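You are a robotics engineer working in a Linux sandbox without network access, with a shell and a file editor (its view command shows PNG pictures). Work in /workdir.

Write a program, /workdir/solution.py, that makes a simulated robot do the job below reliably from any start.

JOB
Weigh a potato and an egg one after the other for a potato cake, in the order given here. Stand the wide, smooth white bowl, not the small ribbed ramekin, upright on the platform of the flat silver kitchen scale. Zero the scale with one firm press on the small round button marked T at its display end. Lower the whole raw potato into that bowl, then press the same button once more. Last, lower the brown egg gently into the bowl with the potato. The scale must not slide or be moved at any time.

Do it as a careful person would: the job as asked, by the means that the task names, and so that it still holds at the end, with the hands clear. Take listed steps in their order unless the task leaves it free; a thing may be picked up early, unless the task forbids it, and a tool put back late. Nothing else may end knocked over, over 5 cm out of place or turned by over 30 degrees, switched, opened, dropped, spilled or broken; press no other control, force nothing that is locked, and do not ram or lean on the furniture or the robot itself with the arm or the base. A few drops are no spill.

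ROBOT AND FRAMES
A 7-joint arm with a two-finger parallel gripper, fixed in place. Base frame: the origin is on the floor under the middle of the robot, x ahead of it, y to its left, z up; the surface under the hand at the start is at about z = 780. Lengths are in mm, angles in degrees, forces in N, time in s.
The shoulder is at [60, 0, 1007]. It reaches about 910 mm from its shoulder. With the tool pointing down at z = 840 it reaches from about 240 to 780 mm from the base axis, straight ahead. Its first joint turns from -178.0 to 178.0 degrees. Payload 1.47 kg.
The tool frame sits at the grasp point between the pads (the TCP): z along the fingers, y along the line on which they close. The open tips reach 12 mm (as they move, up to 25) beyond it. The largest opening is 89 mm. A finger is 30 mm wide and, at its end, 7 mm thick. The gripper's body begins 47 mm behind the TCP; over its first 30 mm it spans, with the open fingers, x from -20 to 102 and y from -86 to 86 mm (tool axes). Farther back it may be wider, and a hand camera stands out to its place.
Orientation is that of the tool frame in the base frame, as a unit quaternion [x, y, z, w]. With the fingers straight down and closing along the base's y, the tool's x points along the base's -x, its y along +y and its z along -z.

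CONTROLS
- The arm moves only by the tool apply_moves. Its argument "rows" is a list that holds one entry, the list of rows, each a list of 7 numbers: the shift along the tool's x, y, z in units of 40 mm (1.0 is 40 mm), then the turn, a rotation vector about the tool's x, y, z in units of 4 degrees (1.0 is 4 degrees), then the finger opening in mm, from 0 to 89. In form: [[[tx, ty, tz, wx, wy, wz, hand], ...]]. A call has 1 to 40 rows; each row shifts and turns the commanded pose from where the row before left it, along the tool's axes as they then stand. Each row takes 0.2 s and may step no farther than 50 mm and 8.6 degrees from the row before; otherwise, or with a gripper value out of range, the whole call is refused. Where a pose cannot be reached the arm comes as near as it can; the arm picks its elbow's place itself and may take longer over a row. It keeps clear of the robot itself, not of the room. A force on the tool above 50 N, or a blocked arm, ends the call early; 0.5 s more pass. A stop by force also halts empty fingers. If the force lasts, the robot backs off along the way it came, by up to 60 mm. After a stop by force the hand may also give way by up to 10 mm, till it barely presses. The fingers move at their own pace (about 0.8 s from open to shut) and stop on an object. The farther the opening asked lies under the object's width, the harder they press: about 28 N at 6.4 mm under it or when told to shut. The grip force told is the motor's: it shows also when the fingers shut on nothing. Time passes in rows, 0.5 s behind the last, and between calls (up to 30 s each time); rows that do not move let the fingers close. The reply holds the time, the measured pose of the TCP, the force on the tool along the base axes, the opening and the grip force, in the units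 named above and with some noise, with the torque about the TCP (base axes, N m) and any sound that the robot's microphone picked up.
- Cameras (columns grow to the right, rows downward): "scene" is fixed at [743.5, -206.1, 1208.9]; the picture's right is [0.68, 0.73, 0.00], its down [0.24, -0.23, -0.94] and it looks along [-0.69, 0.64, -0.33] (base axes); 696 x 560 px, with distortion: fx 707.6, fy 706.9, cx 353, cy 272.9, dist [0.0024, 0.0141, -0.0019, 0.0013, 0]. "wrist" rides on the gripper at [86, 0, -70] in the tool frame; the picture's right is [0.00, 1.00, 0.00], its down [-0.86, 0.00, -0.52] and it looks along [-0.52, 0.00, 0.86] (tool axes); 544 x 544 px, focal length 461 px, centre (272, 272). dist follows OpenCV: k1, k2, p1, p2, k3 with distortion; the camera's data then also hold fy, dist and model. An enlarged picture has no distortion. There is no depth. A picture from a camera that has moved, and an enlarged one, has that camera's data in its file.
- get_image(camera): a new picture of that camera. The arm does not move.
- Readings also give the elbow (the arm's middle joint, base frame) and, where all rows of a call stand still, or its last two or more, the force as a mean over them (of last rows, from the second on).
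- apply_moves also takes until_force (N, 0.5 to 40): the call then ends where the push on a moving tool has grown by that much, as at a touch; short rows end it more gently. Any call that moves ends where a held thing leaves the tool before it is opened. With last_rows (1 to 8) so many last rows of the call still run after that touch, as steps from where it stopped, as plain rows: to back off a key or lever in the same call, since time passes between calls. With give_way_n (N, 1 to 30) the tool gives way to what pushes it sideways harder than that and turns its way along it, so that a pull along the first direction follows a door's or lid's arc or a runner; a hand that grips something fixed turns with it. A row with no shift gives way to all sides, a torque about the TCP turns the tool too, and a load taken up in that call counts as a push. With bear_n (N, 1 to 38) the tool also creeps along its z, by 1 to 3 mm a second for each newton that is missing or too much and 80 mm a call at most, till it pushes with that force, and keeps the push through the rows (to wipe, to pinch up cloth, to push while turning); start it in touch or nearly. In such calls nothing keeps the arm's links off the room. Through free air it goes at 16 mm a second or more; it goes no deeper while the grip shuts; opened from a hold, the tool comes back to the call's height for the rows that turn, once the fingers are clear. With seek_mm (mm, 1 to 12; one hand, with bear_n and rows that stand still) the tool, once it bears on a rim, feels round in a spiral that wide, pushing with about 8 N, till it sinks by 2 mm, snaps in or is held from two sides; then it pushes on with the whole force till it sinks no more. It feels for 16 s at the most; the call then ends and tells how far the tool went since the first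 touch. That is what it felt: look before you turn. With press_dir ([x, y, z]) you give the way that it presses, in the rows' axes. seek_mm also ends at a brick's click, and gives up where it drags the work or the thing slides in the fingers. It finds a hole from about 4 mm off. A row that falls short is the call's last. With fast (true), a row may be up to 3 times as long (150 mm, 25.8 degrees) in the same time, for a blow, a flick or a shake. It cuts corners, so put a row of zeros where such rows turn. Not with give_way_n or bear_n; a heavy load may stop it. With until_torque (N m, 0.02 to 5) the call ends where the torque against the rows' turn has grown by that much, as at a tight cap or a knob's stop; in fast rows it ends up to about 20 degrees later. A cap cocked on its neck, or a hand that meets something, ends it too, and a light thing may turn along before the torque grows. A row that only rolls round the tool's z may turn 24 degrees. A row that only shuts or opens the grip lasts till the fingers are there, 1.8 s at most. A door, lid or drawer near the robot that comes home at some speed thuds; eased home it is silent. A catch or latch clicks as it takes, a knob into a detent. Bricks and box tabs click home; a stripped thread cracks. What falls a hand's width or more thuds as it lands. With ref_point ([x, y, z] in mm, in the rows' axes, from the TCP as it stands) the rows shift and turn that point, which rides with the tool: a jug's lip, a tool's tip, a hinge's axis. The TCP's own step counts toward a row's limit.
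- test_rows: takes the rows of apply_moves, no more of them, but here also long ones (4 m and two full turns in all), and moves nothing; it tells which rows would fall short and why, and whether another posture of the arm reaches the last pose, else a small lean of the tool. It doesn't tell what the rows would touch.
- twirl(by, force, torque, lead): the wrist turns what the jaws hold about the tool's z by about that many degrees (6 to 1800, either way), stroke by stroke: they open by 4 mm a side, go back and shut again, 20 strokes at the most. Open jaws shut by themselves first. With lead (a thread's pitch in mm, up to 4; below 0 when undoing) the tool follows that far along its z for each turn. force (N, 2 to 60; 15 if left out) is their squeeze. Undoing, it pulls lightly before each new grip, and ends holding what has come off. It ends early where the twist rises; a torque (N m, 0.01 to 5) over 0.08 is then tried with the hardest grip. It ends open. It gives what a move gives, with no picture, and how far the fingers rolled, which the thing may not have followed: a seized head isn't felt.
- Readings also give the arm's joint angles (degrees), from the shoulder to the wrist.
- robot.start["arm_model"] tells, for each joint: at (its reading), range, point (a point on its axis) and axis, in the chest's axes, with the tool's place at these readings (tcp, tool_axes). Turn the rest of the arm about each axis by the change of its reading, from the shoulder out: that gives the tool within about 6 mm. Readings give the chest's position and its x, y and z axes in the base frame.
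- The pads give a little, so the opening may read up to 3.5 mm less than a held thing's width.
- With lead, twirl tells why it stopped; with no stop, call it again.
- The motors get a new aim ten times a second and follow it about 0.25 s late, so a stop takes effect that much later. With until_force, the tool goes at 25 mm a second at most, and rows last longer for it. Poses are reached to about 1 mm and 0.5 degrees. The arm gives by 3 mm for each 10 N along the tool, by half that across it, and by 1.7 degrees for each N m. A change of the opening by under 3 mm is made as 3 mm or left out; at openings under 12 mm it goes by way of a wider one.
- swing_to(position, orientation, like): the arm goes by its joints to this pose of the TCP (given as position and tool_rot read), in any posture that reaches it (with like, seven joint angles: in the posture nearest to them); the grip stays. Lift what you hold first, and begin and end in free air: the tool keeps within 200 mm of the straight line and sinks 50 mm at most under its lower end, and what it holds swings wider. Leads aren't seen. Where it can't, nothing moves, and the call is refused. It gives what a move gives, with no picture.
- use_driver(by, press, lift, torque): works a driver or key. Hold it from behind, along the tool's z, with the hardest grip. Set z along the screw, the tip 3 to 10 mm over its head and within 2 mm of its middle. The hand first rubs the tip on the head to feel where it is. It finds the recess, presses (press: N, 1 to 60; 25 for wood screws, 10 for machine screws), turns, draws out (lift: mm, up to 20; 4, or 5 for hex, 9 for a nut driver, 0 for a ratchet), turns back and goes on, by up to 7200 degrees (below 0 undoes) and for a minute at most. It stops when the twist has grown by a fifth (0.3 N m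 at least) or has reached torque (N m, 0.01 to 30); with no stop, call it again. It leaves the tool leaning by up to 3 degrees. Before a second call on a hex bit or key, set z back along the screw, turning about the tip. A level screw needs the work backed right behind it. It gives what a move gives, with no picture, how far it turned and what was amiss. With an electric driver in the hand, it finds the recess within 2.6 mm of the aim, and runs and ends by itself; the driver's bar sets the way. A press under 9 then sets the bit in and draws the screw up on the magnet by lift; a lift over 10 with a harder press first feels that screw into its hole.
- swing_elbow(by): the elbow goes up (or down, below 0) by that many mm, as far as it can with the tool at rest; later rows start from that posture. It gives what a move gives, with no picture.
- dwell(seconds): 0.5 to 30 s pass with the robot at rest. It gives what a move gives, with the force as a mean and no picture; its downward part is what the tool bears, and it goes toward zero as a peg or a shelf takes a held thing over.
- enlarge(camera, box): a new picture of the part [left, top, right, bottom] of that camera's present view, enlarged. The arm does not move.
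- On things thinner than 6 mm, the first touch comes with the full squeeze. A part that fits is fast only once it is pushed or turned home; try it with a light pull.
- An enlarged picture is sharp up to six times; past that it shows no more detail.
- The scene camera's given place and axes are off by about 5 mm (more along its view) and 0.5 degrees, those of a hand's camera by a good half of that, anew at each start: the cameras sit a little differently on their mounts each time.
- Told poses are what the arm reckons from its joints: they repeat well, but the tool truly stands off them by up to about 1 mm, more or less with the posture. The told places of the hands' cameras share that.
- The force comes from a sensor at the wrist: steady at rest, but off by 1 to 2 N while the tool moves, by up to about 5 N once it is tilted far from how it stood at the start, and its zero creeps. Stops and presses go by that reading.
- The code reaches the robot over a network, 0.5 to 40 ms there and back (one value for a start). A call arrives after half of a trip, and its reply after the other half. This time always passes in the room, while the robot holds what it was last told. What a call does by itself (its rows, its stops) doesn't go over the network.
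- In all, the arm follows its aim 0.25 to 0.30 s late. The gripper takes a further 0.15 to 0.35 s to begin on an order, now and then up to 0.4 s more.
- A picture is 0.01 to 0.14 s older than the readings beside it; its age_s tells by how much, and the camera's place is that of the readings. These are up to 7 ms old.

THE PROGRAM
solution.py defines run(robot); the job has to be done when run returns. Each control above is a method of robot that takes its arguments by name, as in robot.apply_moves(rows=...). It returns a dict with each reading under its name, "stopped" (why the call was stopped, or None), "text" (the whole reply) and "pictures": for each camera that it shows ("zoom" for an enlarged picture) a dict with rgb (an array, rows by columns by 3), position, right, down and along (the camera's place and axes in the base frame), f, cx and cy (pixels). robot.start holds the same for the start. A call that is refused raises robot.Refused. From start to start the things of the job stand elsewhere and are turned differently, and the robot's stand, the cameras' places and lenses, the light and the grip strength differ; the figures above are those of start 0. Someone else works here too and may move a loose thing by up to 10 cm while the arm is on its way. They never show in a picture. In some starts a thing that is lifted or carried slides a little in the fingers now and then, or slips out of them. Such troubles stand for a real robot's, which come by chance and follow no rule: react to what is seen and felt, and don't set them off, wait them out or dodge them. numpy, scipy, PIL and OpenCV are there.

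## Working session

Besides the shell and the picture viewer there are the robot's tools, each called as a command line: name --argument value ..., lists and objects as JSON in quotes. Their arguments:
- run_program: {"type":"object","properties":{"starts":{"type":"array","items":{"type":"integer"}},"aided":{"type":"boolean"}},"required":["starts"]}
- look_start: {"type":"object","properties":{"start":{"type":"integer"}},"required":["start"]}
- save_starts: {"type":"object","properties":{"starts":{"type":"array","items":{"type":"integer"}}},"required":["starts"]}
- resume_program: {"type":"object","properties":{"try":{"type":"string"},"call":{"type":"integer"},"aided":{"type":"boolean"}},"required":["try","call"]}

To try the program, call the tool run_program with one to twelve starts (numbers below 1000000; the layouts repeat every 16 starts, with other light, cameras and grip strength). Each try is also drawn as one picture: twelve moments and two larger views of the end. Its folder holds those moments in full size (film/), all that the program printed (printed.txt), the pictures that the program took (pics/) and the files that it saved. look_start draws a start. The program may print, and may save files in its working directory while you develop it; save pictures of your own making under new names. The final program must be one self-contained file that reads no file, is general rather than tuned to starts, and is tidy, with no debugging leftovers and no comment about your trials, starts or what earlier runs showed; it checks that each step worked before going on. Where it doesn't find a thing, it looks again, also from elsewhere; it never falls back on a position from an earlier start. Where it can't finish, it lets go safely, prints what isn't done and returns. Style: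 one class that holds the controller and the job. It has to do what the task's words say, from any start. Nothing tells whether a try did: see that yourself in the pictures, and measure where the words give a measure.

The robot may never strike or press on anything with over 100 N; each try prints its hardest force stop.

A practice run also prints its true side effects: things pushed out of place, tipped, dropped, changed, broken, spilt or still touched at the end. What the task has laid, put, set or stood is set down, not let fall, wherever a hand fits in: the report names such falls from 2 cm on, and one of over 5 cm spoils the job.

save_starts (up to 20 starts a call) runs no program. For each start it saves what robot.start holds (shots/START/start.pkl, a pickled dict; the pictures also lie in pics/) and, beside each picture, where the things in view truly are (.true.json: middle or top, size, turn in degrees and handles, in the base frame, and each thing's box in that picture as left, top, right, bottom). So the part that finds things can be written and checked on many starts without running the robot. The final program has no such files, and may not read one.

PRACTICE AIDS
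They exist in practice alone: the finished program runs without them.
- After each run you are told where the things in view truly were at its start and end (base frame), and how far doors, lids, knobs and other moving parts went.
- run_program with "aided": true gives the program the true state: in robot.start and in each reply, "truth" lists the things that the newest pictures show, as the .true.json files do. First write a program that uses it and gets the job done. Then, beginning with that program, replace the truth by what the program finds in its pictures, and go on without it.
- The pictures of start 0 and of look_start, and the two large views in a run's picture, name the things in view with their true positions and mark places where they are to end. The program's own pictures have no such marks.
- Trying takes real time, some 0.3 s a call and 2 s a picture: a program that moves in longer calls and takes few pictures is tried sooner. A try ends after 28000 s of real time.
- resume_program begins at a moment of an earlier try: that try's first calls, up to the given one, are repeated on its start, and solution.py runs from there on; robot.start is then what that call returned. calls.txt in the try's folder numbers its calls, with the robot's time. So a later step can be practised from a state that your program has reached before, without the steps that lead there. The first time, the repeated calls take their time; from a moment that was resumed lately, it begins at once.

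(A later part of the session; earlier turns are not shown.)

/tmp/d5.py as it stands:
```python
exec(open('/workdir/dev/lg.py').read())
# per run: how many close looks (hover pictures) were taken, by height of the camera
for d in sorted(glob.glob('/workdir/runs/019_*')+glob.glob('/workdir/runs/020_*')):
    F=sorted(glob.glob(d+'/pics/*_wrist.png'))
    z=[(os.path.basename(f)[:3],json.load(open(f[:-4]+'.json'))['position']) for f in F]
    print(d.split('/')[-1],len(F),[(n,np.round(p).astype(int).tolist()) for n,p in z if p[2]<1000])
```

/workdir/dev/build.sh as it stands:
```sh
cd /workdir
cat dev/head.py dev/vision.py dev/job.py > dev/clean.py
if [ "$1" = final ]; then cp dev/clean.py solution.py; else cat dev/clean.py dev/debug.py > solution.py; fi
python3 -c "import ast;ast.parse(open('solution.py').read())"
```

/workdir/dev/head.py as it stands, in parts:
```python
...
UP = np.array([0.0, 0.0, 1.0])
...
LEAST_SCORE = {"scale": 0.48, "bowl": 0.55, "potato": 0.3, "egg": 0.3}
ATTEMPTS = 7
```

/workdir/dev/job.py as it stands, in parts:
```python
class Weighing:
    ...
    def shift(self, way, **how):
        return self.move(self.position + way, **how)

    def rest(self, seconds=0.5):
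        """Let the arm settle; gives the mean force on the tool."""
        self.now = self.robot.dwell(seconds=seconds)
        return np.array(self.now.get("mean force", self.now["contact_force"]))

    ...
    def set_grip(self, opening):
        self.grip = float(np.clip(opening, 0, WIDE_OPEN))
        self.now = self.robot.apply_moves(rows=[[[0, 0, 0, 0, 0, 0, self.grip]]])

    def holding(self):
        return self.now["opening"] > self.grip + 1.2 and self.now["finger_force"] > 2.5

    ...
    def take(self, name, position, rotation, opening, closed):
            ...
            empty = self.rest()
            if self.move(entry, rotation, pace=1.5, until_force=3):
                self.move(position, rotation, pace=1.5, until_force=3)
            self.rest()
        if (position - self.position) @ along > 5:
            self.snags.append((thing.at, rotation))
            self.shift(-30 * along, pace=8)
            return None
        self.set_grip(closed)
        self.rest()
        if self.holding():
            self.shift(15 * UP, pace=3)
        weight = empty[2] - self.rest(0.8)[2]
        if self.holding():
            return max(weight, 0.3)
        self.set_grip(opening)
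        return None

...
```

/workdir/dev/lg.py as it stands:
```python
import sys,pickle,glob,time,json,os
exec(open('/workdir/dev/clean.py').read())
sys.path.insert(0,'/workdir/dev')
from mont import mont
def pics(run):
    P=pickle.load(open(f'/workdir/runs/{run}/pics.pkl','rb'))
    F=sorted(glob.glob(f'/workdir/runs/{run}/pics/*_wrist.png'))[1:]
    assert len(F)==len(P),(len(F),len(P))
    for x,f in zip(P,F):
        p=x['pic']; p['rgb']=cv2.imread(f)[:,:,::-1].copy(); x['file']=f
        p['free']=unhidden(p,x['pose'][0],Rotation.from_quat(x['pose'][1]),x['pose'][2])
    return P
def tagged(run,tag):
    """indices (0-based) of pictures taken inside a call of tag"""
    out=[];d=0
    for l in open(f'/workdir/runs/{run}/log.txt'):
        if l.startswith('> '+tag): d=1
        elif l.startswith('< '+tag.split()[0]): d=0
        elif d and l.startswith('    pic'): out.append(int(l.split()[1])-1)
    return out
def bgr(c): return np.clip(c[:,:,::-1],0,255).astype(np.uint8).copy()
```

```bash
cd /workdir; grep -n "take (egg" runs/022_start730002/log.txt | head; awk '/> move_food \(egg/{c++} c>=1' runs/022_start730002/log.txt | head -75 | cut -c1-190
```

```text
271:> take (egg, [513.0, 507.9, 824.8], R(yaw 318 z [0.0, 0.0, -1.0]), 46.97, 36.97)
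304:> take (egg, [512.8, 507.9, 824.8], R(yaw 138 z [0.0, 0.0, -1.0]), 47.11, 37.11)
> move_food (egg, {at=[522.7, 499.2, 812.0] yaw=138.24 length=47.95 width=41.47 score=0.70})
> plan_food_grasp (egg, {at=[522.7, 499.2, 812.0] yaw=138.24 length=47.95 width=41.47 score=0.70})
< plan_food_grasp  ([513.0, 507.9, 824.8], R(yaw 318 z [0.0, 0.0, -1.0]), 46.97, 41.47)  cpu 2.0
> plan_egg_place ({at=[522.7, 499.2, 812.0] yaw=138.24 length=47.95 width=41.47 score=0.70}, [513.0, 507.9, 824.8], R(yaw 318 z [0.0, 0.0, -1.0]))
< plan_egg_place  ([343.2, 509.3, 866.9], R(yaw 330 z [-0.35, 0.2, -0.91]))  cpu 2.1
> take (egg, [513.0, 507.9, 824.8], R(yaw 318 z [0.0, 0.0, -1.0]), 46.97, 36.97)
    #162 257s apply_m 6 [366.6, 330.3, 1079.5] F [0.0, 0.1, 0.1] T [-0.02, 0.02, -0.02] o 47.1 0.0 j [34, -28, 11, 137, 10, 40, -7] 
    #163 259s swing_t  [357.3, 338.4, 1079.5] F [0.2, 0.0, 0.1] T [0.0, 0.02, 0.01] o 47.1 0.0 j [46, -6, 2, 104, 0, 81, -90] 
    #164 262s apply_m 7 [509.4, 511.7, 937.9] F [0.2, 0.3, 0.4] T [-0.03, 0.03, 0.0] o 47.1 0.0 j [50, 48, -2, 51, 2, 81, -90] 
    #165 266s apply_m 14 [508.7, 511.0, 869.1] F [0.2, 0.4, 0.3] T [-0.06, 0.04, 0.0] o 47.1 0.0 j [50, 49, -2, 61, 1, 70, -90] 
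    #166 267s dwell  [508.7, 510.9, 869.0] F [0.03, 0.06, 0.09] T [-0.02, -0.01, 0.0] o 47.1 0.1 j  
    #167 268s apply_m 1 [509.3, 511.4, 870.6] F [-0.1, -0.2, -0.4] T [0.02, 0.0, 0.0] o 47.1 0.0 j [50, 50, -2, 60, 1, 71, -90] 
    #168 269s dwell  [509.8, 511.4, 870.7] F [0.03, 0.11, 0.08] T [0.04, 0.01, 0.0] o 47.1 0.0 j  
> still_there (egg, {at=[522.7, 499.2, 812.0] yaw=138.24 length=47.95 width=41.47 score=0.70})
    #169 270s dwell  [509.8, 511.4, 870.8] F [0.0, 0.09, 0.08] T [-0.01, -0.02, 0.0] o 47.1 0.0 j  
    pic 21
< still_there  True  cpu 0.4
    #171 271s dwell  [509.8, 511.4, 870.8] F [0.03, 0.09, 0.07] T [0.01, 0.02, 0.0] o 47.1 0.1 j  
    #172 276s apply_m 21 [509.8, 511.3, 842.0] F [-0.1, 0.0, -0.2] T [0.0, -0.01, 0.0] o 47.1 0.1 j [50, 51, -1, 62, 1, 67, -90] 
    #173 277s apply_m 12 [510.2, 511.5, 841.6] F [-0.2, -0.3, 0.5] T [0.05, 0.0, 0.01] o 47.1 0.2 j [49, 51, -1, 62, 1, 67, -90] STOP stopped in row 3: the force on the tool changed by as mu
    #174 278s dwell  [509.3, 510.9, 841.5] F [-0.09, -0.13, 0.2] T [0.02, 0.0, 0.01] o 47.1 0.0 j  
    #175 280s apply_m 4 [509.6, 511.2, 872.1] F [-0.1, 0.2, -0.3] T [-0.03, 0.0, 0.0] o 47.1 0.0 j [49, 49, -1, 60, 1, 71, -90] 
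< take  None  cpu 0.4
< move_food  False  cpu 4.5
> locate (egg)
    #176 281s apply_m 3 [509.2, 511.3, 934.0] F [0.1, -0.4, -0.2] T [0.05, 0.02, 0.0] o 47.1 0.0 j [49, 49, 0, 51, 0, 81, -90] 
    #177 283s apply_m 7 [356.8, 338.6, 1078.8] F [-0.1, 0.2, 0.1] T [-0.05, 0.0, 0.0] o 88.5 0.1 j [48, -6, 1, 105, 0, 81, -90] 
    #178 286s swing_t  [365.9, 330.0, 1079.8] F [-0.1, 0.3, 0.3] T [-0.05, 0.02, -0.02] o 88.5 0.1 j [34, -29, 12, 137, 10, 41, -7] 
    #179 288s apply_m 6 [497.8, 472.3, 943.5] F [-0.2, -0.2, 0.4] T [0.0, 0.01, 0.0] o 88.8 0.0 j [33, 18, 15, 112, -11, 20, 8] 
    #180 289s dwell  [497.5, 472.1, 943.0] F [-0.01, -0.1, -0.02] T [0.0, 0.01, 0.0] o 88.5 0.1 j  
    pic 22
< detect egg {at=[522.6, 499.3, 812.0] yaw=138.49 length=48.15 width=41.61 score=0.69} err [-0.4, 1.3] dz -1 dyaw 11.5 cpu 0.8
< locate  ({at=[522.6, 499.3, 812.0] yaw=138.49 length=48.15 width=41.61 score=0.69}, <pic>) err [-0.4, 1.3] dz -1 dyaw 11.5 RAM {at=[509.5, 510.3, 825.0] yaw=0.00 score=0.93}[509.0, 509.0, 
> move_food (egg, {at=[522.6, 499.3, 812.0] yaw=138.49 length=48.15 width=41.61 score=0.69})
> plan_food_grasp (egg, {at=[522.6, 499.3, 812.0] yaw=138.49 length=48.15 width=41.61 score=0.69})
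< plan_food_grasp  ([512.8, 507.9, 824.8], R(yaw 138 z [0.0, 0.0, -1.0]), 47.11, 41.61)  cpu 2.1
> plan_egg_place ({at=[522.6, 499.3, 812.0] yaw=138.49 length=48.15 width=41.61 score=0.69}, [512.8, 507.9, 824.8], R(yaw 138 z [0.0, 0.0, -1.0]))
< plan_egg_place  ([343.2, 509.3, 866.9], R(yaw -210 z [-0.35, 0.2, -0.91]))  cpu 2.4
> take (egg, [512.8, 507.9, 824.8], R(yaw 138 z [0.0, 0.0, -1.0]), 47.11, 37.11)
    #182 297s apply_m 6 [365.1, 330.9, 1079.7] F [-0.1, 0.0, 0.0] T [0.01, 0.01, 0.01] o 46.8 0.0 j [33, -29, 13, 137, 11, 40, -8] 
    #183 299s swing_t  [356.8, 338.2, 1080.3] F [0.1, 0.0, -0.4] T [0.01, 0.02, 0.0] o 46.8 0.1 j [43, -6, 5, 105, 1, 81, 90] 
    #184 302s apply_m 7 [508.6, 510.4, 935.8] F [0.2, 0.2, 0.2] T [-0.03, 0.03, 0.01] o 46.8 0.0 j [48, 48, 2, 52, -1, 80, 91] 
    #185 306s apply_m 14 [510.0, 511.1, 870.2] F [-0.2, 0.2, 0.3] T [-0.03, -0.03, 0.01] o 46.8 0.0 j [48, 49, 2, 60, -1, 71, 91] 
    #186 307s dwell  [510.0, 511.1, 870.1] F [-0.02, 0.12, 0.14] T [-0.02, 0.02, 0.0] o 46.8 0.1 j  
    #187 308s apply_m 1 [508.7, 511.6, 870.7] F [0.0, -0.4, -0.4] T [0.05, 0.01, 0.02] o 46.8 0.0 j [48, 49, 2, 60, -1, 71, 91] 
    #188 309s dwell  [508.9, 511.7, 871.0] F [0.06, -0.04, -0.08] T [0.03, 0.04, 0.01] o 46.8 0.0 j  
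> still_there (egg, {at=[522.6, 499.3, 812.0] yaw=138.49 length=48.15 width=41.61 score=0.69})
    #189 310s dwell  [508.9, 511.7, 871.1] F [0.02, -0.02, -0.1] T [0.02, 0.01, 0.01] o 46.8 0.1 j  
    pic 23
< still_there  True  cpu 0.4
    #191 312s dwell  [508.9, 511.8, 871.1] F [0.01, -0.01, -0.12] T [0.02, -0.01, 0.01] o 46.8 0.1 j  
    #192 316s apply_m 21 [509.1, 512.0, 840.9] F [-0.3, -0.1, 0.3] T [0.01, -0.03, 0.01] o 46.8 0.1 j [48, 51, 2, 62, -1, 67, 91] 
    #193 319s apply_m 12 [513.6, 507.4, 825.6] F [-0.2, -0.2, -0.1] T [0.04, 0.0, 0.01] o 46.8 0.0 j [47, 51, 2, 65, -2, 64, 90] 
      TRUE egg [524.0, 499.0, 813.0] -55.0 39
      TRUE ramekin [510.0, 510.0, 803.0] -45.0 0
    #194 320s dwell  [513.6, 507.5, 825.9] F [-0.01, -0.05, 0.04] T [0.03, 0.03, 0.0] o 46.8 0.0 j  
    #195 321s apply_m 1 [513.7, 507.5, 826.0] F [0.01, -0.03, 0.18] T [0.01, 0.0, 0.01] o 41.1 9.8 j [47, 51, 2, 65, -2, 64, 90] 
      TRUE egg [524.0, 498.0, 813.0] -54.0 39
    #196 322s dwell  [513.7, 507.5, 826.0] F [0.16, 0.07, 0.38] T [0.01, 0.0, 0.01] o 41.1 9.9 j  
    #197 324s apply_m 5 [513.1, 508.2, 840.6] F [-0.2, -0.1, -0.6] T [0.01, -0.03, 0.0] o 41.1 10.0 j [48, 50, 2, 64, -1, 66, 90] 
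      TRUE egg [523.0, 499.0, 828.0] -54.0 39
    #198 325s dwell  [513.1, 508.2, 840.3] F [-0.05, -0.05, -0.68] T [0.02, 0.0, 0.01] o 41.1 10.0 j  
< take  0.56  cpu 0.5
    #199 327s apply_m 6 [513.5, 507.6, 924.4] F [0.1, 0.2, -0.5] T [-0.03, 0.03, 0.0] o 41.1 9.7 j [47, 49, 2, 52, -1, 79, 90] 
      TRUE egg [524.0, 498.0, 912.0] -55.0 39
    #200 330s apply_m 13 [343.8, 509.2, 922.9] F [0.6, -0.2, -0.7] T [0.02, 0.08, 0.01] o 41.1 9.7 j [41, 26, 14, 92, 19, 66, 75] 
      TRUE egg [350.0, 505.0, 906.0] -52.0 63
    #201 331s dwell  [343.6, 509.6, 923.0] F [0.01, 0.09, -0.57] T [-0.06, -0.01, 0.01] o 41.1 9.9 j  
      TRUE egg [350.0, 506.0, 906.0] -52.0 63
    #202 332s apply_m 1 [342.7, 508.9, 924.1] F [0.0, -0.2, -0.7] T [0.02, 0.01, -0.02] o 41.1 10.3 j [41, 26, 14, 92, 19, 66, 75] 
      TRUE egg [349.0, 505.0, 907.0] -52.0 63
    #203 333s dwell  [342.7, 509.0, 923.9] F [0.07, 0.07, -0.6] T [-0.02, 0.03, 0.0] o 41.1 10.2 j  
    #204 335s apply_m 6 [343.1, 509.4, 892.1] F [0.1, 0.0, -0.5] T [0.0, 0.03, 0.0] o 41.1 9.7 j [41, 28, 14, 94, 20, 62, 74] 
      TRUE egg [349.0, 505.0, 875.0] -52.0 63
> set_down (866.94, 0.56)
```

```bash
cd /workdir; grep -n -B4 -A6 " j \[1[5-7][0-9]," runs/022_start230/log.txt | head -50 | cut -c1-190; grep -n -B3 -A3 " j \[12[0-9]," runs/022_start1012/log.txt | head -20 | cut -c1-190
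```

```text
14-< detect bowl None  cpu 0.0
15-< detect potato None  cpu 0.2
16-< detect egg {at=[451.9, 429.6, 812.0] yaw=149.37 length=47.99 width=41.36 score=0.72} err [-0.1, 2.6] dz -1 dyaw 22.4 cpu 0.7
17-    #9 12s apply_m 2 [334.3, 356.3, 1079.9] F [0.3, -0.2, -0.6] T [0.08, -0.01, 0.07] o 88.8 0.0 j [51, -28, 1, 137, 1, 40, 0] 
18:    #10 17s apply_m 12 [-178.8, 380.1, 1079.5] F [-0.4, -0.1, -0.1] T [0.02, -0.07, -0.02] o 88.8 0.1 j [168, -37, -37, 135, -35, 47, 26] 
19:    #11 19s apply_m 2 [-174.1, 370.2, 1137.4] F [-0.4, 0.5, -0.2] T [-0.07, -0.07, 0.01] o 88.8 0.0 j [175, -42, -37, 127, -38, 60, 28] 
20-    #12 20s dwell  [-173.9, 370.3, 1137.4] F [-0.27, 0.53, -0.2] T [-0.08, -0.06, 0.01] o 88.8 0.0 j  
21-    pic 3
22-< detect scale None  cpu 0.3
23-< detect bowl None  cpu 0.0
24-< detect potato None  cpu 0.2
25-< detect egg None  cpu 0.7
26:    #14 22s apply_m 2 [-180.3, 380.6, 1079.0] F [-0.2, 0.0, -0.2] T [-0.02, -0.05, 0.0] o 88.8 0.2 j [168, -36, -37, 135, -35, 47, 26] 
27-    #15 26s swing_t  [490.0, 133.1, 1079.3] F [0.8, -0.3, -0.3] T [0.05, 0.05, 0.05] o 88.8 0.0 j [33, -29, -14, 137, -12, 41, 8] 
28-    #16 26s apply_m 2 [471.8, 128.4, 1166.0] F [0.4, -0.2, 0.1] T [0.04, 0.04, 0.05] o 88.8 0.0 j [33, -32, -11, 126, -10, 55, 8] 
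29-    #17 28s dwell  [472.6, 128.4, 1165.7] F [0.62, -0.26, 0.01] T [0.06, 0.06, 0.05] o 88.8 0.1 j  
30-    pic 4
31-< detect scale None  cpu 0.3
32-< detect bowl {at=[498.4, 187.2, 847.0] yaw=0.00 score=0.88} err [2.4, 2.2] dz 33 dyaw 63.0 cpu 0.0
32-    #16 20s dwell  [169.6, 505.2, 1073.2] F [0.9, 0.68, 0.05] T [-0.14, 0.1, 0.05] o 88.8 0.1 j  
33-    pic 5
34-    #18 22s apply_m 2 [155.0, 439.8, 1080.2] F [0.7, 0.7, 0.7] T [-0.19, 0.07, 0.03] o 88.8 0.1 j [71, -28, 6, 137, 5, 40, -4] 
35:    #19 25s swing_t  [62.3, 450.0, 1079.8] F [-0.5, -0.3, 0.2] T [0.06, -0.01, 0.03] o 88.8 0.0 j [128, 13, -31, 86, -17, 103, 130] 
36-    #20 26s apply_m 4 [63.5, 502.1, 935.7] F [-0.6, 0.3, 0.5] T [0.01, -0.03, 0.0] o 88.8 0.0 j [117, 26, -21, 91, -14, 86, 134] 
37-    #21 27s apply_m 1 [62.2, 500.4, 932.8] F [-0.5, -0.3, 0.3] T [0.06, -0.01, 0.03] o 88.8 0.1 j [117, 26, -21, 92, -14, 85, 134] 
38-    #22 28s dwell  [62.3, 500.5, 932.9] F [-0.61, -0.28, 0.16] T [0.06, 0.0, 0.03] o 88.8 0.0 j  
```

```bash
cd /workdir; python3 - <<'E'
s=open('dev/job.py').read()
old="""        self.set_grip(closed)
        self.rest()
        if self.holding():
            self.shift(15 * UP, pace=3)
"""
new="""        for target in (closed, closed - 3):
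            self.set_grip(target)
            self.rest()
            if self.now["finger_force"] > LEAST_GRIP:
                break
        if self.holding():
            self.shift(15 * UP, pace=3)
"""
assert old in s
open('dev/job.py','w').write(s.replace(old,new))
h=open('dev/head.py').read()
h=h.replace("ATTEMPTS = 7\n","LEAST_GRIP = 7.0\nATTEMPTS = 7\n")
open('dev/head.py','w').write(h)
E
bash dev/build.sh; tail -5 dev/head.py
```

```text
LEAST_SCORE = {"scale": 0.48, "bowl": 0.55, "potato": 0.3, "egg": 0.3}
LEAST_GRIP = 7.0
ATTEMPTS = 7
```

run_program --starts '[1,231,230,730002]' --aided true

```text
start 1: the program ran to its end; ended at 312 s after 206 calls; force stops 0; side effects: none; picture: runs/023_start1/film.png
truly, at the start (base frame, mm): serving dish middle [336.0, 334.0, 814.0], turned 163.0 degrees; kitchen scale pan top [274.0, 557.0, 798.0], turned -45.0 degrees; kitchen scale tare button middle [240.0, 445.0, 799.0], slid to -0.0 (shut 0.0, open 2.0); potato middle [-16.0, 648.0, 806.0], turned 61.0 degrees; egg middle [488.0, 533.0, 813.0], turned -53.0 degrees; kitchen scale middle [262.0, 544.0, 789.0], turned -45.0 degrees
truly, at the end (base frame, mm): serving dish middle [278.0, 562.0, 832.0], turned 164.0 degrees; kitchen scale tare button middle [240.0, 445.0, 799.0], slid to -0.0 (shut 0.0, open 2.0); potato middle [272.0, 564.0, 832.0], turned 75.0 degrees; egg middle [316.0, 542.0, 854.0], turned -50.0 degrees; kitchen scale middle [262.0, 544.0, 789.0], turned -45.0 degrees; ramekin middle [474.0, 544.0, 803.0], turned -45.0 degrees; teaspoon middle [226.0, 792.0, 787.0], turned -33.0 degrees
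truly, parts that move: kitchen scale tare button slides from 0 (shut) to 2 (open) mm: -0 at the start, -0 to -0 on the way, -0 at the end
Done: the potato and the egg are weighed and lie in the bowl on the scale.

start 231: the program ran to its end; ended at 428 s after 303 calls; force stops 0; side effects: none; picture: runs/023_start231/film.png
truly, at the start (base frame, mm): serving dish middle [545.0, 239.0, 814.0], turned -140.0 degrees; kitchen scale pan top [253.0, 470.0, 798.0], turned -27.0 degrees; kitchen scale tare button middle [254.0, 352.0, 799.0], slid to -0.0 (shut 0.0, open 2.0); potato middle [67.0, 549.0, 806.0], turned 173.0 degrees; egg middle [523.0, 498.0, 813.0], turned -53.0 degrees; kitchen scale middle [244.0, 454.0, 789.0], turned -27.0 degrees
truly, at the end (base frame, mm): serving dish middle [252.0, 475.0, 832.0], turned -139.0 degrees; kitchen scale tare button middle [254.0, 352.0, 799.0], slid to -0.0 (shut 0.0, open 2.0); potato middle [242.0, 478.0, 833.0], turned -106.0 degrees; egg middle [294.0, 463.0, 853.0], turned -31.0 degrees; kitchen scale middle [244.0, 454.0, 789.0], turned -27.0 degrees; ramekin middle [510.0, 508.0, 803.0], turned -44.0 degrees
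truly, parts that move: kitchen scale tare button slides from 0 (shut) to 2 (open) mm: -0 at the start, -0 to -0 on the way, -0 at the end
Done: the potato and the egg are weighed and lie in the bowl on the scale.

start 230: the program ran to its end; ended at 400 s after 273 calls; force stops 0; side effects: none; picture: runs/023_start230/film.png
truly, at the start (base frame, mm): serving dish middle [496.0, 185.0, 814.0], turned -63.0 degrees; kitchen scale pan top [239.0, 451.0, 798.0], turned -45.0 degrees; kitchen scale tare button middle [204.0, 339.0, 799.0], slid to -0.0 (shut 0.0, open 2.0); potato middle [112.0, 596.0, 806.0], turned -158.0 degrees; egg middle [452.0, 427.0, 813.0], turned -53.0 degrees; kitchen scale middle [226.0, 438.0, 789.0], turned -45.0 degrees
truly, at the end (base frame, mm): serving dish middle [242.0, 455.0, 832.0], turned -62.0 degrees; kitchen scale tare button middle [204.0, 339.0, 799.0], slid to -0.0 (shut 0.0, open 2.0); potato middle [235.0, 459.0, 834.0], turned -108.0 degrees; egg middle [280.0, 434.0, 856.0], turned -50.0 degrees; kitchen scale middle [226.0, 438.0, 789.0], turned -45.0 degrees; ramekin middle [439.0, 438.0, 803.0], turned -44.0 degrees; teaspoon middle [191.0, 686.0, 787.0], turned -33.0 degrees
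truly, parts that move: kitchen scale tare button slides from 0 (shut) to 2 (open) mm: -0 at the start, -0 to -0 on the way, -0 at the end
Done: the potato and the egg are weighed and lie in the bowl on the scale.

start 730002: the program ran to its end; ended at 348 s after 238 calls; force stops 0; side effects: none; picture: runs/023_start730002/film.png
truly, at the start (base frame, mm): serving dish middle [483.0, 237.0, 814.0], turned 36.0 degrees; kitchen scale pan top [310.0, 522.0, 798.0], turned -45.0 degrees; kitchen scale tare button middle [275.0, 409.0, 799.0], slid to -0.0 (shut 0.0, open 2.0); potato middle [153.0, 595.0, 806.0], turned -49.0 degrees; egg middle [523.0, 498.0, 813.0], turned -53.0 degrees; kitchen scale middle [297.0, 509.0, 789.0], turned -45.0 degrees; ramekin middle [509.0, 509.0, 803.0], turned -45.0 degrees
truly, at the end (base frame, mm): serving dish middle [312.0, 527.0, 832.0], turned 35.0 degrees; kitchen scale tare button middle [275.0, 409.0, 799.0], slid to -0.0 (shut 0.0, open 2.0); potato middle [304.0, 530.0, 833.0], turned 71.0 degrees; egg middle [350.0, 508.0, 854.0], turned -49.0 degrees; kitchen scale middle [297.0, 509.0, 789.0], turned -45.0 degrees; ramekin middle [509.0, 509.0, 803.0], turned -45.0 degrees; teaspoon middle [262.0, 757.0, 787.0], turned -33.0 degrees
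truly, parts that move: kitchen scale tare button slides from 0 (shut) to 2 (open) mm: -0 at the start, -0 to -0 on the way, -0 at the end
Done: the potato and the egg are weighed and lie in the bowl on the scale.
```

```bash
cd /workdir; python3 dev/sum.py 023 | cut -c1-250; bash dev/build.sh final; python3 -m pyflakes solution.py 2>&1 | head; awk 'length>118' solution.py | wc -l; grep -n -i -E "truth|debug|open\(|pickle|start [0-9]|trial" solution.py; md5sum solution.py; cp solution.py /tmp/final_v2.py
```

```text
023_start1 |bowl take:3.24 set:T d3 <click> PRESS d1 |potato take:2.01 set:T d3 <click> PRESS d1 |egg take:0.61 set:T d2
      j1 28 89 j2 -41 53 j3 0 39 j7 142  grip 12.8/25 | 66.1/24 | 41.2/9 |
023_start230 |bowl take:3.55 set:T d3 <click> PRESS d1 |potato take:1.80 set:T d3 <click> PRESS d1 |egg take:0.79 set:T d2
      j1 19 175 j2 -41 34 j3 -38 49 j7 145  grip 11.5/28 | 66.1/12 | 41.2/7 |
023_start231 |bowl take:3.20 set:T d3 <click> PRESS d1 |potato take:1.63 set:T d3 <click> PRESS d1 |egg take:0.43 set:T d2
      j1 -14 95 j2 -40 51 j3 -70 41 j7 152  grip 12.0/27 | 66.0/16 | 41.5/15 |
023_start730002 |bowl take:3.42 set:T d3 <click> PRESS d1 |potato take:1.70 set:T d3 <click> PRESS d1 |egg take:0.67 set:T d2
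      j1 21 79 j2 -32 51 j3 -2 35 j7 142  grip 12.0/27 | 66.0/16 | 41.1/13 |
python3.13: No module named pyflakes
0
ba5e4d9942605811dddd43b2e835cad5  solution.py
```

run_program --starts '[2000,2001,2002,2003,2004,2005,2006,2007,2008,2009,2010,2011]'

```text
start 2000: the program ran to its end; ended at 407 s after 292 calls; force stops 0; side effects: none; picture: runs/024_start2000/film.png
truly, at the start (base frame, mm): serving dish middle [327.0, 224.0, 814.0], turned -107.0 degrees; kitchen scale pan top [203.0, 487.0, 798.0], turned -45.0 degrees; kitchen scale tare button middle [169.0, 374.0, 799.0], slid to -0.0 (shut 0.0, open 2.0); potato middle [33.0, 634.0, 806.0], turned -158.0 degrees; egg middle [417.0, 463.0, 813.0], turned -53.0 degrees; kitchen scale middle [191.0, 474.0, 789.0], turned -45.0 degrees; measuring jug middle [586.0, 398.0, 833.0], turned -20.0 degrees; ramekin middle [403.0, 474.0, 803.0], turned -45.0 degrees; small glass bowl middle [709.0, 329.0, 801.0], turned -45.0 degrees; butter wrapper middle [771.0, 261.0, 811.0], its own corners [[748.0, 268.0, 810.0], [765.0, 238.0, 811.0], [794.0, 255.0, 811.0], [777.0, 284.0, 810.0]], 100% lying open; tub lid middle [707.0, 433.0, 832.0], turned -59.0 degrees; small glass bowl middle [770.0, 263.0, 801.0], turned -45.0 degrees; butter piece middle [772.0, 260.0, 798.0]; salt spout flap middle [701.0, 531.0, 917.0], turned to -0.0 degrees (shut 0.0, open 55.0); cream cheese tub middle [707.0, 433.0, 806.0], turned -59.0 degrees
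truly, at the end (base frame, mm): serving dish middle [205.0, 494.0, 832.0], turned -107.0 degrees; kitchen scale tare button middle [169.0, 374.0, 799.0], slid to -0.0 (shut 0.0, open 2.0); potato middle [195.0, 496.0, 833.0], turned -102.0 degrees; egg middle [246.0, 483.0, 854.0], turned -29.0 degrees; kitchen scale middle [191.0, 474.0, 789.0], turned -45.0 degrees; ramekin middle [403.0, 474.0, 803.0], turned -45.0 degrees; teaspoon middle [155.0, 721.0, 787.0], turned -33.0 degrees
truly, parts that move: kitchen scale tare button slides from 0 (shut) to 2 (open) mm: -0 at the start, -0 to -0 on the way, -0 at the end; salt spout flap turns from 0 (shut) to 55 (open) degrees: -0 at the start, -0 to -0 on the way, -0 at the end
Done: the potato and the egg are weighed and lie in the bowl on the scale.

start 2001: the program ran to its end; ended at 350 s after 251 calls; force stops 0; side effects: none; picture: runs/024_start2001/film.png
truly, at the start (base frame, mm): serving dish middle [336.0, 335.0, 814.0], turned 163.0 degrees; kitchen scale pan top [274.0, 557.0, 798.0], turned -45.0 degrees; kitchen scale tare button middle [240.0, 445.0, 799.0], slid to -0.0 (shut 0.0, open 2.0); potato middle [-16.0, 648.0, 806.0], turned 61.0 degrees; egg middle [487.0, 534.0, 813.0], turned -53.0 degrees; kitchen scale middle [261.0, 545.0, 789.0], turned -45.0 degrees
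truly, at the end (base frame, mm): serving dish middle [279.0, 564.0, 832.0], turned 165.0 degrees; kitchen scale tare button middle [240.0, 445.0, 799.0], slid to -0.0 (shut 0.0, open 2.0); potato middle [270.0, 567.0, 833.0], turned 74.0 degrees; egg middle [315.0, 542.0, 852.0], turned -50.0 degrees; kitchen scale middle [261.0, 545.0, 789.0], turned -45.0 degrees; ramekin middle [473.0, 544.0, 803.0], turned -45.0 degrees; teaspoon middle [226.0, 792.0, 787.0], turned -33.0 degrees
truly, parts that move: kitchen scale tare button slides from 0 (shut) to 2 (open) mm: -0 at the start, -0 to -0 on the way, -0 at the end
Done: the potato and the egg are weighed and lie in the bowl on the scale.

start 2002: the program ran to its end; ended at 342 s after 227 calls; force stops 0; side effects: none; picture: runs/024_start2002/film.png
truly, at the start (base frame, mm): serving dish middle [483.0, 237.0, 814.0], turned 36.0 degrees; kitchen scale pan top [310.0, 522.0, 798.0], turned -45.0 degrees; kitchen scale tare button middle [275.0, 410.0, 799.0], slid to -0.0 (shut 0.0, open 2.0); potato middle [153.0, 595.0, 806.0], turned -49.0 degrees; egg middle [523.0, 498.0, 813.0], turned -53.0 degrees; kitchen scale middle [297.0, 509.0, 789.0], turned -45.0 degrees
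truly, at the end (base frame, mm): serving dish middle [313.0, 527.0, 832.0], turned 36.0 degrees; kitchen scale tare button middle [275.0, 410.0, 799.0], slid to -0.0 (shut 0.0, open 2.0); potato middle [305.0, 530.0, 833.0], turned 70.0 degrees; egg middle [350.0, 507.0, 854.0], turned -49.0 degrees; kitchen scale middle [297.0, 509.0, 789.0], turned -45.0 degrees; ramekin middle [510.0, 509.0, 803.0], turned -45.0 degrees; teaspoon middle [261.0, 757.0, 787.0], turned -33.0 degrees
truly, parts that move: kitchen scale tare button slides from 0 (shut) to 2 (open) mm: -0 at the start, -0 to -0 on the way, -0 at the end
Done: the potato and the egg are weighed and lie in the bowl on the scale.

start 2003: the program ran to its end; ended at 356 s after 242 calls; force stops 0; side effects: none; picture: runs/024_start2003/film.png
truly, at the start (base frame, mm): serving dish middle [346.0, 309.0, 814.0], turned 112.0 degrees; kitchen scale pan top [248.0, 536.0, 798.0], turned -44.0 degrees; kitchen scale tare button middle [216.0, 423.0, 799.0], slid to -0.0 (shut 0.0, open 2.0); potato middle [169.0, 684.0, 806.0], turned -151.0 degrees; egg middle [487.0, 534.0, 813.0], turned -53.0 degrees; kitchen scale middle [236.0, 523.0, 789.0], turned -44.0 degrees
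truly, at the end (base frame, mm): serving dish middle [252.0, 541.0, 832.0], turned 113.0 degrees; kitchen scale tare button middle [216.0, 423.0, 799.0], slid to -0.0 (shut 0.0, open 2.0); potato middle [242.0, 544.0, 834.0], turned -107.0 degrees; egg middle [293.0, 531.0, 853.0], turned -34.0 degrees; kitchen scale middle [236.0, 523.0, 789.0], turned -44.0 degrees; ramekin middle [474.0, 545.0, 803.0], turned -45.0 degrees; teaspoon middle [226.0, 792.0, 787.0], turned -33.0 degrees
truly, parts that move: kitchen scale tare button slides from 0 (shut) to 2 (open) mm: -0 at the start, -0 to -0 on the way, -0 at the end; salt spout flap turns from 0 (shut) to 55 (open) degrees: -0 at the start, -0 to -0 on the way, -0 at the end
Done: the potato and the egg are weighed and lie in the bowl on the scale.

start 2004: the program ran to its end; ended at 393 s after 271 calls; force stops 0; side effects: none; picture: runs/024_start2004/film.png
truly, at the start (base frame, mm): serving dish middle [527.0, 201.0, 814.0], turned -160.0 degrees; kitchen scale pan top [178.0, 543.0, 798.0], turned -53.0 degrees; kitchen scale tare button middle [128.0, 436.0, 799.0], slid to -0.0 (shut 0.0, open 2.0); potato middle [53.0, 632.0, 806.0], turned -137.0 degrees; egg middle [487.0, 463.0, 813.0], turned -53.0 degrees; kitchen scale middle [164.0, 532.0, 789.0], turned -53.0 degrees; ramekin middle [474.0, 474.0, 803.0], turned -45.0 degrees; measuring jug middle [657.0, 398.0, 833.0], turned -20.0 degrees
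truly, at the end (base frame, mm): serving dish middle [182.0, 550.0, 832.0], turned -160.0 degrees; kitchen scale tare button middle [128.0, 436.0, 799.0], slid to -0.0 (shut 0.0, open 2.0); potato middle [174.0, 553.0, 834.0], turned -100.0 degrees; egg middle [224.0, 541.0, 854.0], turned -36.0 degrees; kitchen scale middle [164.0, 532.0, 789.0], turned -53.0 degrees; teaspoon middle [226.0, 721.0, 787.0], turned -33.0 degrees; ramekin middle [474.0, 474.0, 803.0], turned -45.0 degrees
truly, parts that move: kitchen scale tare button slides from 0 (shut) to 2 (open) mm: -0 at the start, -0 to -0 on the way, -0 at the end
Done: the potato and the egg are weighed and lie in the bowl on the scale.

start 2005: the program ran to its end; ended at 420 s after 290 calls; force stops 0; side effects: none; picture: runs/024_start2005/film.png
truly, at the start (base frame, mm): serving dish middle [513.0, 177.0, 814.0], turned 77.0 degrees; kitchen scale pan top [251.0, 559.0, 798.0], turned -42.0 degrees; kitchen scale tare button middle [223.0, 445.0, 799.0], slid to -0.0 (shut 0.0, open 2.0); potato middle [105.0, 646.0, 806.0], turned -158.0 degrees; egg middle [452.0, 498.0, 813.0], turned -53.0 degrees; kitchen scale middle [239.0, 546.0, 789.0], turned -42.0 degrees
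truly, at the end (base frame, mm): serving dish middle [254.0, 565.0, 832.0], turned 77.0 degrees; kitchen scale tare button middle [223.0, 445.0, 799.0], slid to -0.0 (shut 0.0, open 2.0); potato middle [245.0, 568.0, 833.0], turned -105.0 degrees; egg middle [296.0, 556.0, 854.0], turned -35.0 degrees; kitchen scale middle [239.0, 546.0, 789.0], turned -42.0 degrees; ramekin middle [440.0, 510.0, 803.0], turned -45.0 degrees; teaspoon middle [191.0, 757.0, 787.0], turned -33.0 degrees
truly, parts that move: kitchen scale tare button slides from 0 (shut) to 2 (open) mm: -0 at the start, -0 to -0 on the way, -0 at the end
Done: the potato and the egg are weighed and lie in the bowl on the scale.

start 2006: the program ran to its end; ended at 358 s after 231 calls; force stops 0; side effects: none; picture: runs/024_start2006/film.png
truly, at the start (base frame, mm): serving dish middle [496.0, 185.0, 814.0], turned -63.0 degrees; kitchen scale pan top [239.0, 451.0, 798.0], turned -45.0 degrees; kitchen scale tare button middle [204.0, 339.0, 799.0], slid to -0.0 (shut 0.0, open 2.0); potato middle [112.0, 596.0, 806.0], turned -158.0 degrees; egg middle [452.0, 427.0, 813.0], turned -53.0 degrees; kitchen scale middle [226.0, 438.0, 789.0], turned -45.0 degrees
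truly, at the end (base frame, mm): serving dish middle [242.0, 457.0, 832.0], turned -64.0 degrees; kitchen scale tare button middle [204.0, 339.0, 799.0], slid to -0.0 (shut 0.0, open 2.0); potato middle [234.0, 461.0, 833.0], turned -106.0 degrees; egg middle [284.0, 446.0, 855.0], turned -38.0 degrees; kitchen scale middle [226.0, 438.0, 789.0], turned -45.0 degrees; ramekin middle [438.0, 438.0, 803.0], turned -45.0 degrees; teaspoon middle [191.0, 686.0, 787.0], turned -33.0 degrees
truly, parts that move: kitchen scale tare button slides from 0 (shut) to 2 (open) mm: -0 at the start, -0 to -0 on the way, -0 at the end; salt spout flap turns from 0 (shut) to 55 (open) degrees: -0 at the start, -0 to -0 on the way, -0 at the end
Done: the potato and the egg are weighed and lie in the bowl on the scale.

start 2007: the program ran to its end; ended at 400 s after 263 calls; force stops 0; side effects: none; picture: runs/024_start2007/film.png
truly, at the start (base frame, mm): serving dish middle [545.0, 238.0, 814.0], turned -140.0 degrees; kitchen scale pan top [253.0, 470.0, 798.0], turned -27.0 degrees; kitchen scale tare button middle [254.0, 352.0, 799.0], slid to -0.0 (shut 0.0, open 2.0); potato middle [67.0, 549.0, 806.0], turned 173.0 degrees; egg middle [523.0, 498.0, 813.0], turned -53.0 degrees; kitchen scale middle [245.0, 454.0, 789.0], turned -27.0 degrees
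truly, at the end (base frame, mm): serving dish middle [254.0, 477.0, 832.0], turned -140.0 degrees; kitchen scale tare button middle [254.0, 352.0, 799.0], slid to -0.0 (shut 0.0, open 2.0); potato middle [244.0, 480.0, 833.0], turned -107.0 degrees; egg middle [295.0, 467.0, 853.0], turned -36.0 degrees; kitchen scale middle [245.0, 454.0, 789.0], turned -27.0 degrees; ramekin middle [509.0, 509.0, 803.0], turned -45.0 degrees
truly, parts that move: kitchen scale tare button slides from 0 (shut) to 2 (open) mm: -0 at the start, -0 to -0 on the way, -0 at the end
Done: the potato and the egg are weighed and lie in the bowl on the scale.

start 2008: the program ran to its end; ended at 389 s after 288 calls; force stops 0; side effects: none; picture: runs/024_start2008/film.png
truly, at the start (base frame, mm): serving dish middle [481.0, 240.0, 814.0], turned -125.0 degrees; kitchen scale pan top [243.0, 495.0, 798.0], turned -37.0 degrees; kitchen scale tare button middle [224.0, 378.0, 799.0], slid to -0.0 (shut 0.0, open 2.0); potato middle [27.0, 604.0, 806.0], turned 56.0 degrees; egg middle [487.0, 463.0, 813.0], turned -53.0 degrees; kitchen scale middle [232.0, 480.0, 789.0], turned -37.0 degrees
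truly, at the end (base frame, mm): serving dish middle [247.0, 498.0, 832.0], turned -126.0 degrees; kitchen scale tare button middle [224.0, 378.0, 799.0], slid to -0.0 (shut 0.0, open 2.0); potato middle [242.0, 499.0, 832.0], turned 74.0 degrees; egg middle [279.0, 467.0, 857.0], turned -66.0 degrees; kitchen scale middle [232.0, 480.0, 789.0], turned -37.0 degrees; ramekin middle [474.0, 474.0, 803.0], turned -45.0 degrees; teaspoon middle [226.0, 721.0, 787.0], turned -33.0 degrees
truly, parts that move: kitchen scale tare button slides from 0 (shut) to 2 (open) mm: -0 at the start, -0 to -0 on the way, -0 at the end
Done: the potato and the egg are weighed and lie in the bowl on the scale.

start 2009: the program ran to its end; ended at 406 s after 292 calls; force stops 0; side effects: none; picture: runs/024_start2009/film.png
truly, at the start (base frame, mm): serving dish middle [422.0, 333.0, 814.0], turned -42.0 degrees; kitchen scale pan top [274.0, 486.0, 798.0], turned -45.0 degrees; kitchen scale tare button middle [240.0, 374.0, 799.0], slid to -0.0 (shut 0.0, open 2.0); potato middle [70.0, 499.0, 806.0], turned 127.0 degrees; egg middle [488.0, 463.0, 813.0], turned -53.0 degrees; kitchen scale middle [262.0, 474.0, 789.0], turned -45.0 degrees; ramekin middle [474.0, 474.0, 803.0], turned -45.0 degrees
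truly, at the end (base frame, mm): serving dish middle [278.0, 492.0, 832.0], turned -42.0 degrees; kitchen scale tare button middle [240.0, 374.0, 799.0], slid to -0.0 (shut 0.0, open 2.0); potato middle [268.0, 496.0, 833.0], turned -108.0 degrees; egg middle [319.0, 480.0, 853.0], turned -35.0 degrees; kitchen scale middle [262.0, 474.0, 789.0], turned -45.0 degrees; ramekin middle [474.0, 474.0, 803.0], turned -45.0 degrees; teaspoon middle [226.0, 721.0, 787.0], turned -33.0 degrees
truly, parts that move: kitchen scale tare button slides from 0 (shut) to 2 (open) mm: -0 at the start, -0 to -0 on the way, -0 at the end
Done: the potato and the egg are weighed and lie in the bowl on the scale.

start 2010: the program ran to its end; ended at 406 s after 262 calls; force stops 0; side effects: none; picture: runs/024_start2010/film.png
truly, at the start (base frame, mm): serving dish middle [485.0, 144.0, 814.0], turned 13.0 degrees; kitchen scale pan top [242.0, 358.0, 798.0], turned -16.0 degrees; kitchen scale tare button middle [267.0, 243.0, 799.0], slid to -0.0 (shut 0.0, open 2.0); potato middle [138.0, 559.0, 806.0], turned -11.0 degrees; egg middle [488.0, 392.0, 813.0], turned -53.0 degrees; kitchen scale middle [237.0, 341.0, 789.0], turned -16.0 degrees
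truly, at the end (base frame, mm): serving dish middle [243.0, 363.0, 832.0], turned 12.0 degrees; kitchen scale tare button middle [267.0, 243.0, 799.0], slid to -0.0 (shut 0.0, open 2.0); potato middle [236.0, 366.0, 832.0], turned 69.0 degrees; egg middle [281.0, 344.0, 854.0], turned -53.0 degrees; kitchen scale middle [237.0, 341.0, 789.0], turned -16.0 degrees; ramekin middle [473.0, 402.0, 803.0], turned -45.0 degrees
truly, parts that move: kitchen scale tare button slides from 0 (shut) to 2 (open) mm: -0 at the start, -0 to -0 on the way, -0 at the end; salt spout flap turns from 0 (shut) to 55 (open) degrees: -0 at the start, -0 to -0 on the way, -0 at the end
Done: the potato and the egg are weighed and lie in the bowl on the scale.

start 2011: the program ran to its end; ended at 425 s after 300 calls; force stops 0; side effects: none; picture: runs/024_start2011/film.png
truly, at the start (base frame, mm): serving dish middle [510.0, 76.0, 814.0], turned -73.0 degrees; kitchen scale pan top [310.0, 451.0, 798.0], turned -45.0 degrees; kitchen scale tare button middle [275.0, 339.0, 799.0], slid to -0.0 (shut 0.0, open 2.0); potato middle [126.0, 515.0, 806.0], turned -44.0 degrees; egg middle [523.0, 427.0, 813.0], turned -53.0 degrees; kitchen scale middle [297.0, 439.0, 789.0], turned -45.0 degrees; ramekin middle [509.0, 439.0, 803.0], turned -45.0 degrees
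truly, at the end (base frame, mm): serving dish middle [314.0, 456.0, 832.0], turned -72.0 degrees; kitchen scale tare button middle [275.0, 339.0, 799.0], slid to -0.0 (shut 0.0, open 2.0); potato middle [307.0, 458.0, 833.0], turned 70.0 degrees; egg middle [351.0, 434.0, 852.0], turned -48.0 degrees; kitchen scale middle [297.0, 439.0, 789.0], turned -45.0 degrees; ramekin middle [509.0, 439.0, 803.0], turned -45.0 degrees
truly, parts that move: kitchen scale tare button slides from 0 (shut) to 2 (open) mm: -0 at the start, -0 to -0 on the way, -0 at the end
Done: the potato and the egg are weighed and lie in the bowl on the scale.
```

```bash
cd /workdir; python3 /tmp/d4.py 024; sed -i "s#glob.glob('/workdir/runs/019_\*')+glob.glob('/workdir/runs/020_\*')#glob.glob('/workdir/runs/024_*')#" /tmp/d5.py; python3 /tmp/d5.py | cut -c1-420; head -30 runs/024_start2000/calls.txt
```

```text
024_start2000 26 [('066', [428, 142, 944]), ('148', [113, 657, 931]), ('248', [339, 537, 941])]
024_start2001 24 [('059', [361, 205, 944]), ('133', [34, 720, 931]), ('201', [409, 606, 940])]
024_start2002 26 [('069', [481, 104, 944]), ('137', [203, 521, 930]), ('198', [444, 568, 940])]
024_start2003 25 [('063', [393, 187, 944]), ('137', [251, 699, 931]), ('217', [410, 605, 940])]
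024_start2004 26 [('066', [532, 68, 944]), ('155', [127, 675, 931]), ('228', [407, 532, 940])]
024_start2005 27 [('065', [512, 46, 944]), ('143', [186, 670, 930]), ('238', [376, 572, 940]), ('262', [502, 455, 940])]
024_start2006 25 [('061', [489, 51, 944]), ('149', [194, 618, 930]), ('224', [372, 494, 940])]
024_start2007 25 [('060', [414, 225, 945]), ('145', [151, 531, 931]), ('232', [443, 565, 940])]
024_start2008 26 [('060', [485, 107, 944]), ('141', [83, 672, 930]), ('212', [410, 533, 940])]
024_start2009 28 [('064', [433, 202, 944]), ('145', [111, 425, 930]), ('236', [405, 528, 940])]
024_start2010 26 [('069', [355, 168, 945]), ('152', [222, 531, 930]), ('227', [407, 456, 940])]
024_start2011 24 [('056', [481, -53, 944]), ('143', [182, 447, 930]), ('222', [447, 500, 942])]
1 0.8 s apply_moves
2 4.3 s swing_to
3 5.3 s apply_moves
4 6.3 s dwell
5 6.3 s get_image
6 10.2 s apply_moves
7 11.2 s dwell
8 11.3 s get_image
9 13.7 s apply_moves
10 15.4 s swing_to
11 16.4 s apply_moves
12 17.4 s dwell
13 17.4 s get_image
14 20.5 s apply_moves
15 21.5 s dwell
16 21.6 s get_image
17 25.4 s apply_moves
18 26.5 s dwell
19 26.5 s get_image
20 27.6 s apply_moves
21 28.7 s dwell
22 28.7 s get_image
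23 29.5 s apply_moves
24 34.0 s swing_to
25 35.3 s apply_moves
26 36.0 s apply_moves
27 37.1 s dwell
28 37.1 s get_image
29 38.5 s apply_moves
30 41.7 s swing_to
```

View /tmp/m0.png

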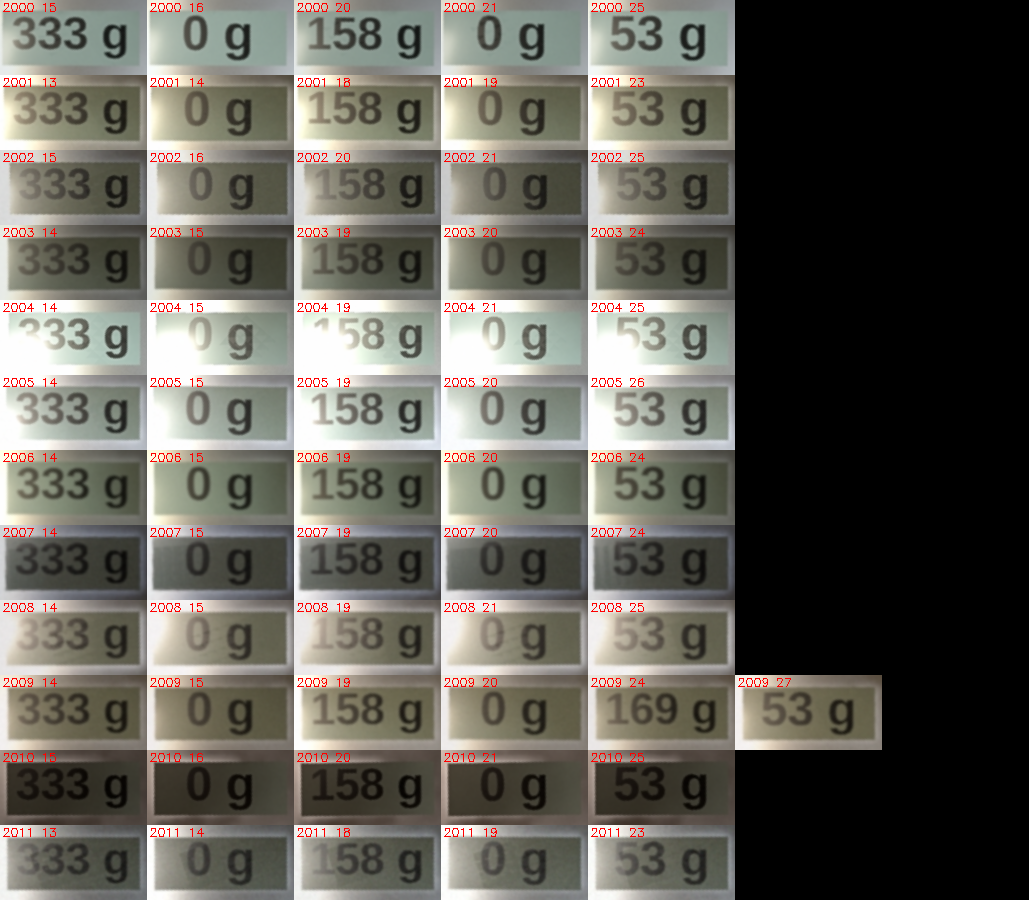

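View /tmp/m1.png

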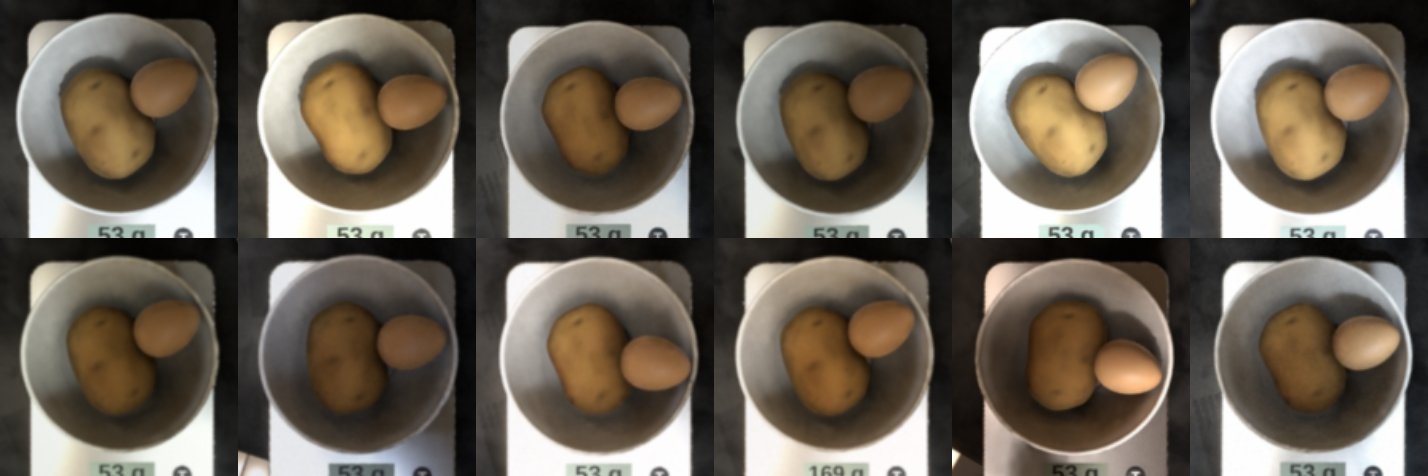

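```bash
cd /workdir; sed -n 232,272p runs/024_start2005/calls.txt | tr '\n' ';'; echo; cat runs/024_start2005/printed.txt; md5sum solution.py /tmp/final_v2.py; python3 - <<'E'
import ast,re
src=open('/workdir/solution.py').read(); t=ast.parse(src)
names=[n.name for n in ast.walk(t) if isinstance(n,(ast.FunctionDef,ast.ClassDef))]
for n in t.body:
    if isinstance(n,ast.Assign):
        names+= [x.id for tg in n.targets for x in ast.walk(tg) if isinstance(x,ast.Name)]
    if isinstance(n,(ast.Import,ast.ImportFrom)): names+=[a.asname or a.name for a in n.names]
print('unused:',[n for n in names if len(re.findall(r'\b'+n+r'\b',src))<2])
E
```

```text
232 350.7 s dwell;233 351.9 s apply_moves;234 352.9 s dwell;235 354.5 s apply_moves;236 355.8 s dwell;237 357.6 s apply_moves;238 360.5 s apply_moves;239 361.6 s dwell;240 362.3 s apply_moves;241 363.3 s dwell;242 365.1 s apply_moves;243 366.4 s dwell;244 371.1 s apply_moves;245 372.1 s dwell;246 372.9 s apply_moves;247 373.9 s dwell;248 374.6 s apply_moves;249 375.7 s dwell;250 376.4 s apply_moves;251 377.4 s dwell;252 378.2 s apply_moves;253 379.2 s dwell;254 380.0 s apply_moves;255 381.0 s dwell;256 381.8 s apply_moves;257 382.8 s dwell;258 383.6 s apply_moves;259 384.6 s dwell;260 385.4 s apply_moves;261 386.4 s dwell;262 387.2 s apply_moves;263 388.2 s dwell;264 388.9 s apply_moves;265 390.0 s dwell;266 390.7 s apply_moves;267 391.8 s dwell;268 392.5 s apply_moves;269 393.6 s dwell;270 394.3 s apply_moves;271 395.3 s dwell;272 396.9 s apply_moves;
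Done: the potato and the egg are weighed and lie in the bowl on the scale.
ba5e4d9942605811dddd43b2e835cad5  solution.py
ba5e4d9942605811dddd43b2e835cad5  /tmp/final_v2.py
unused: ['__init__']
```

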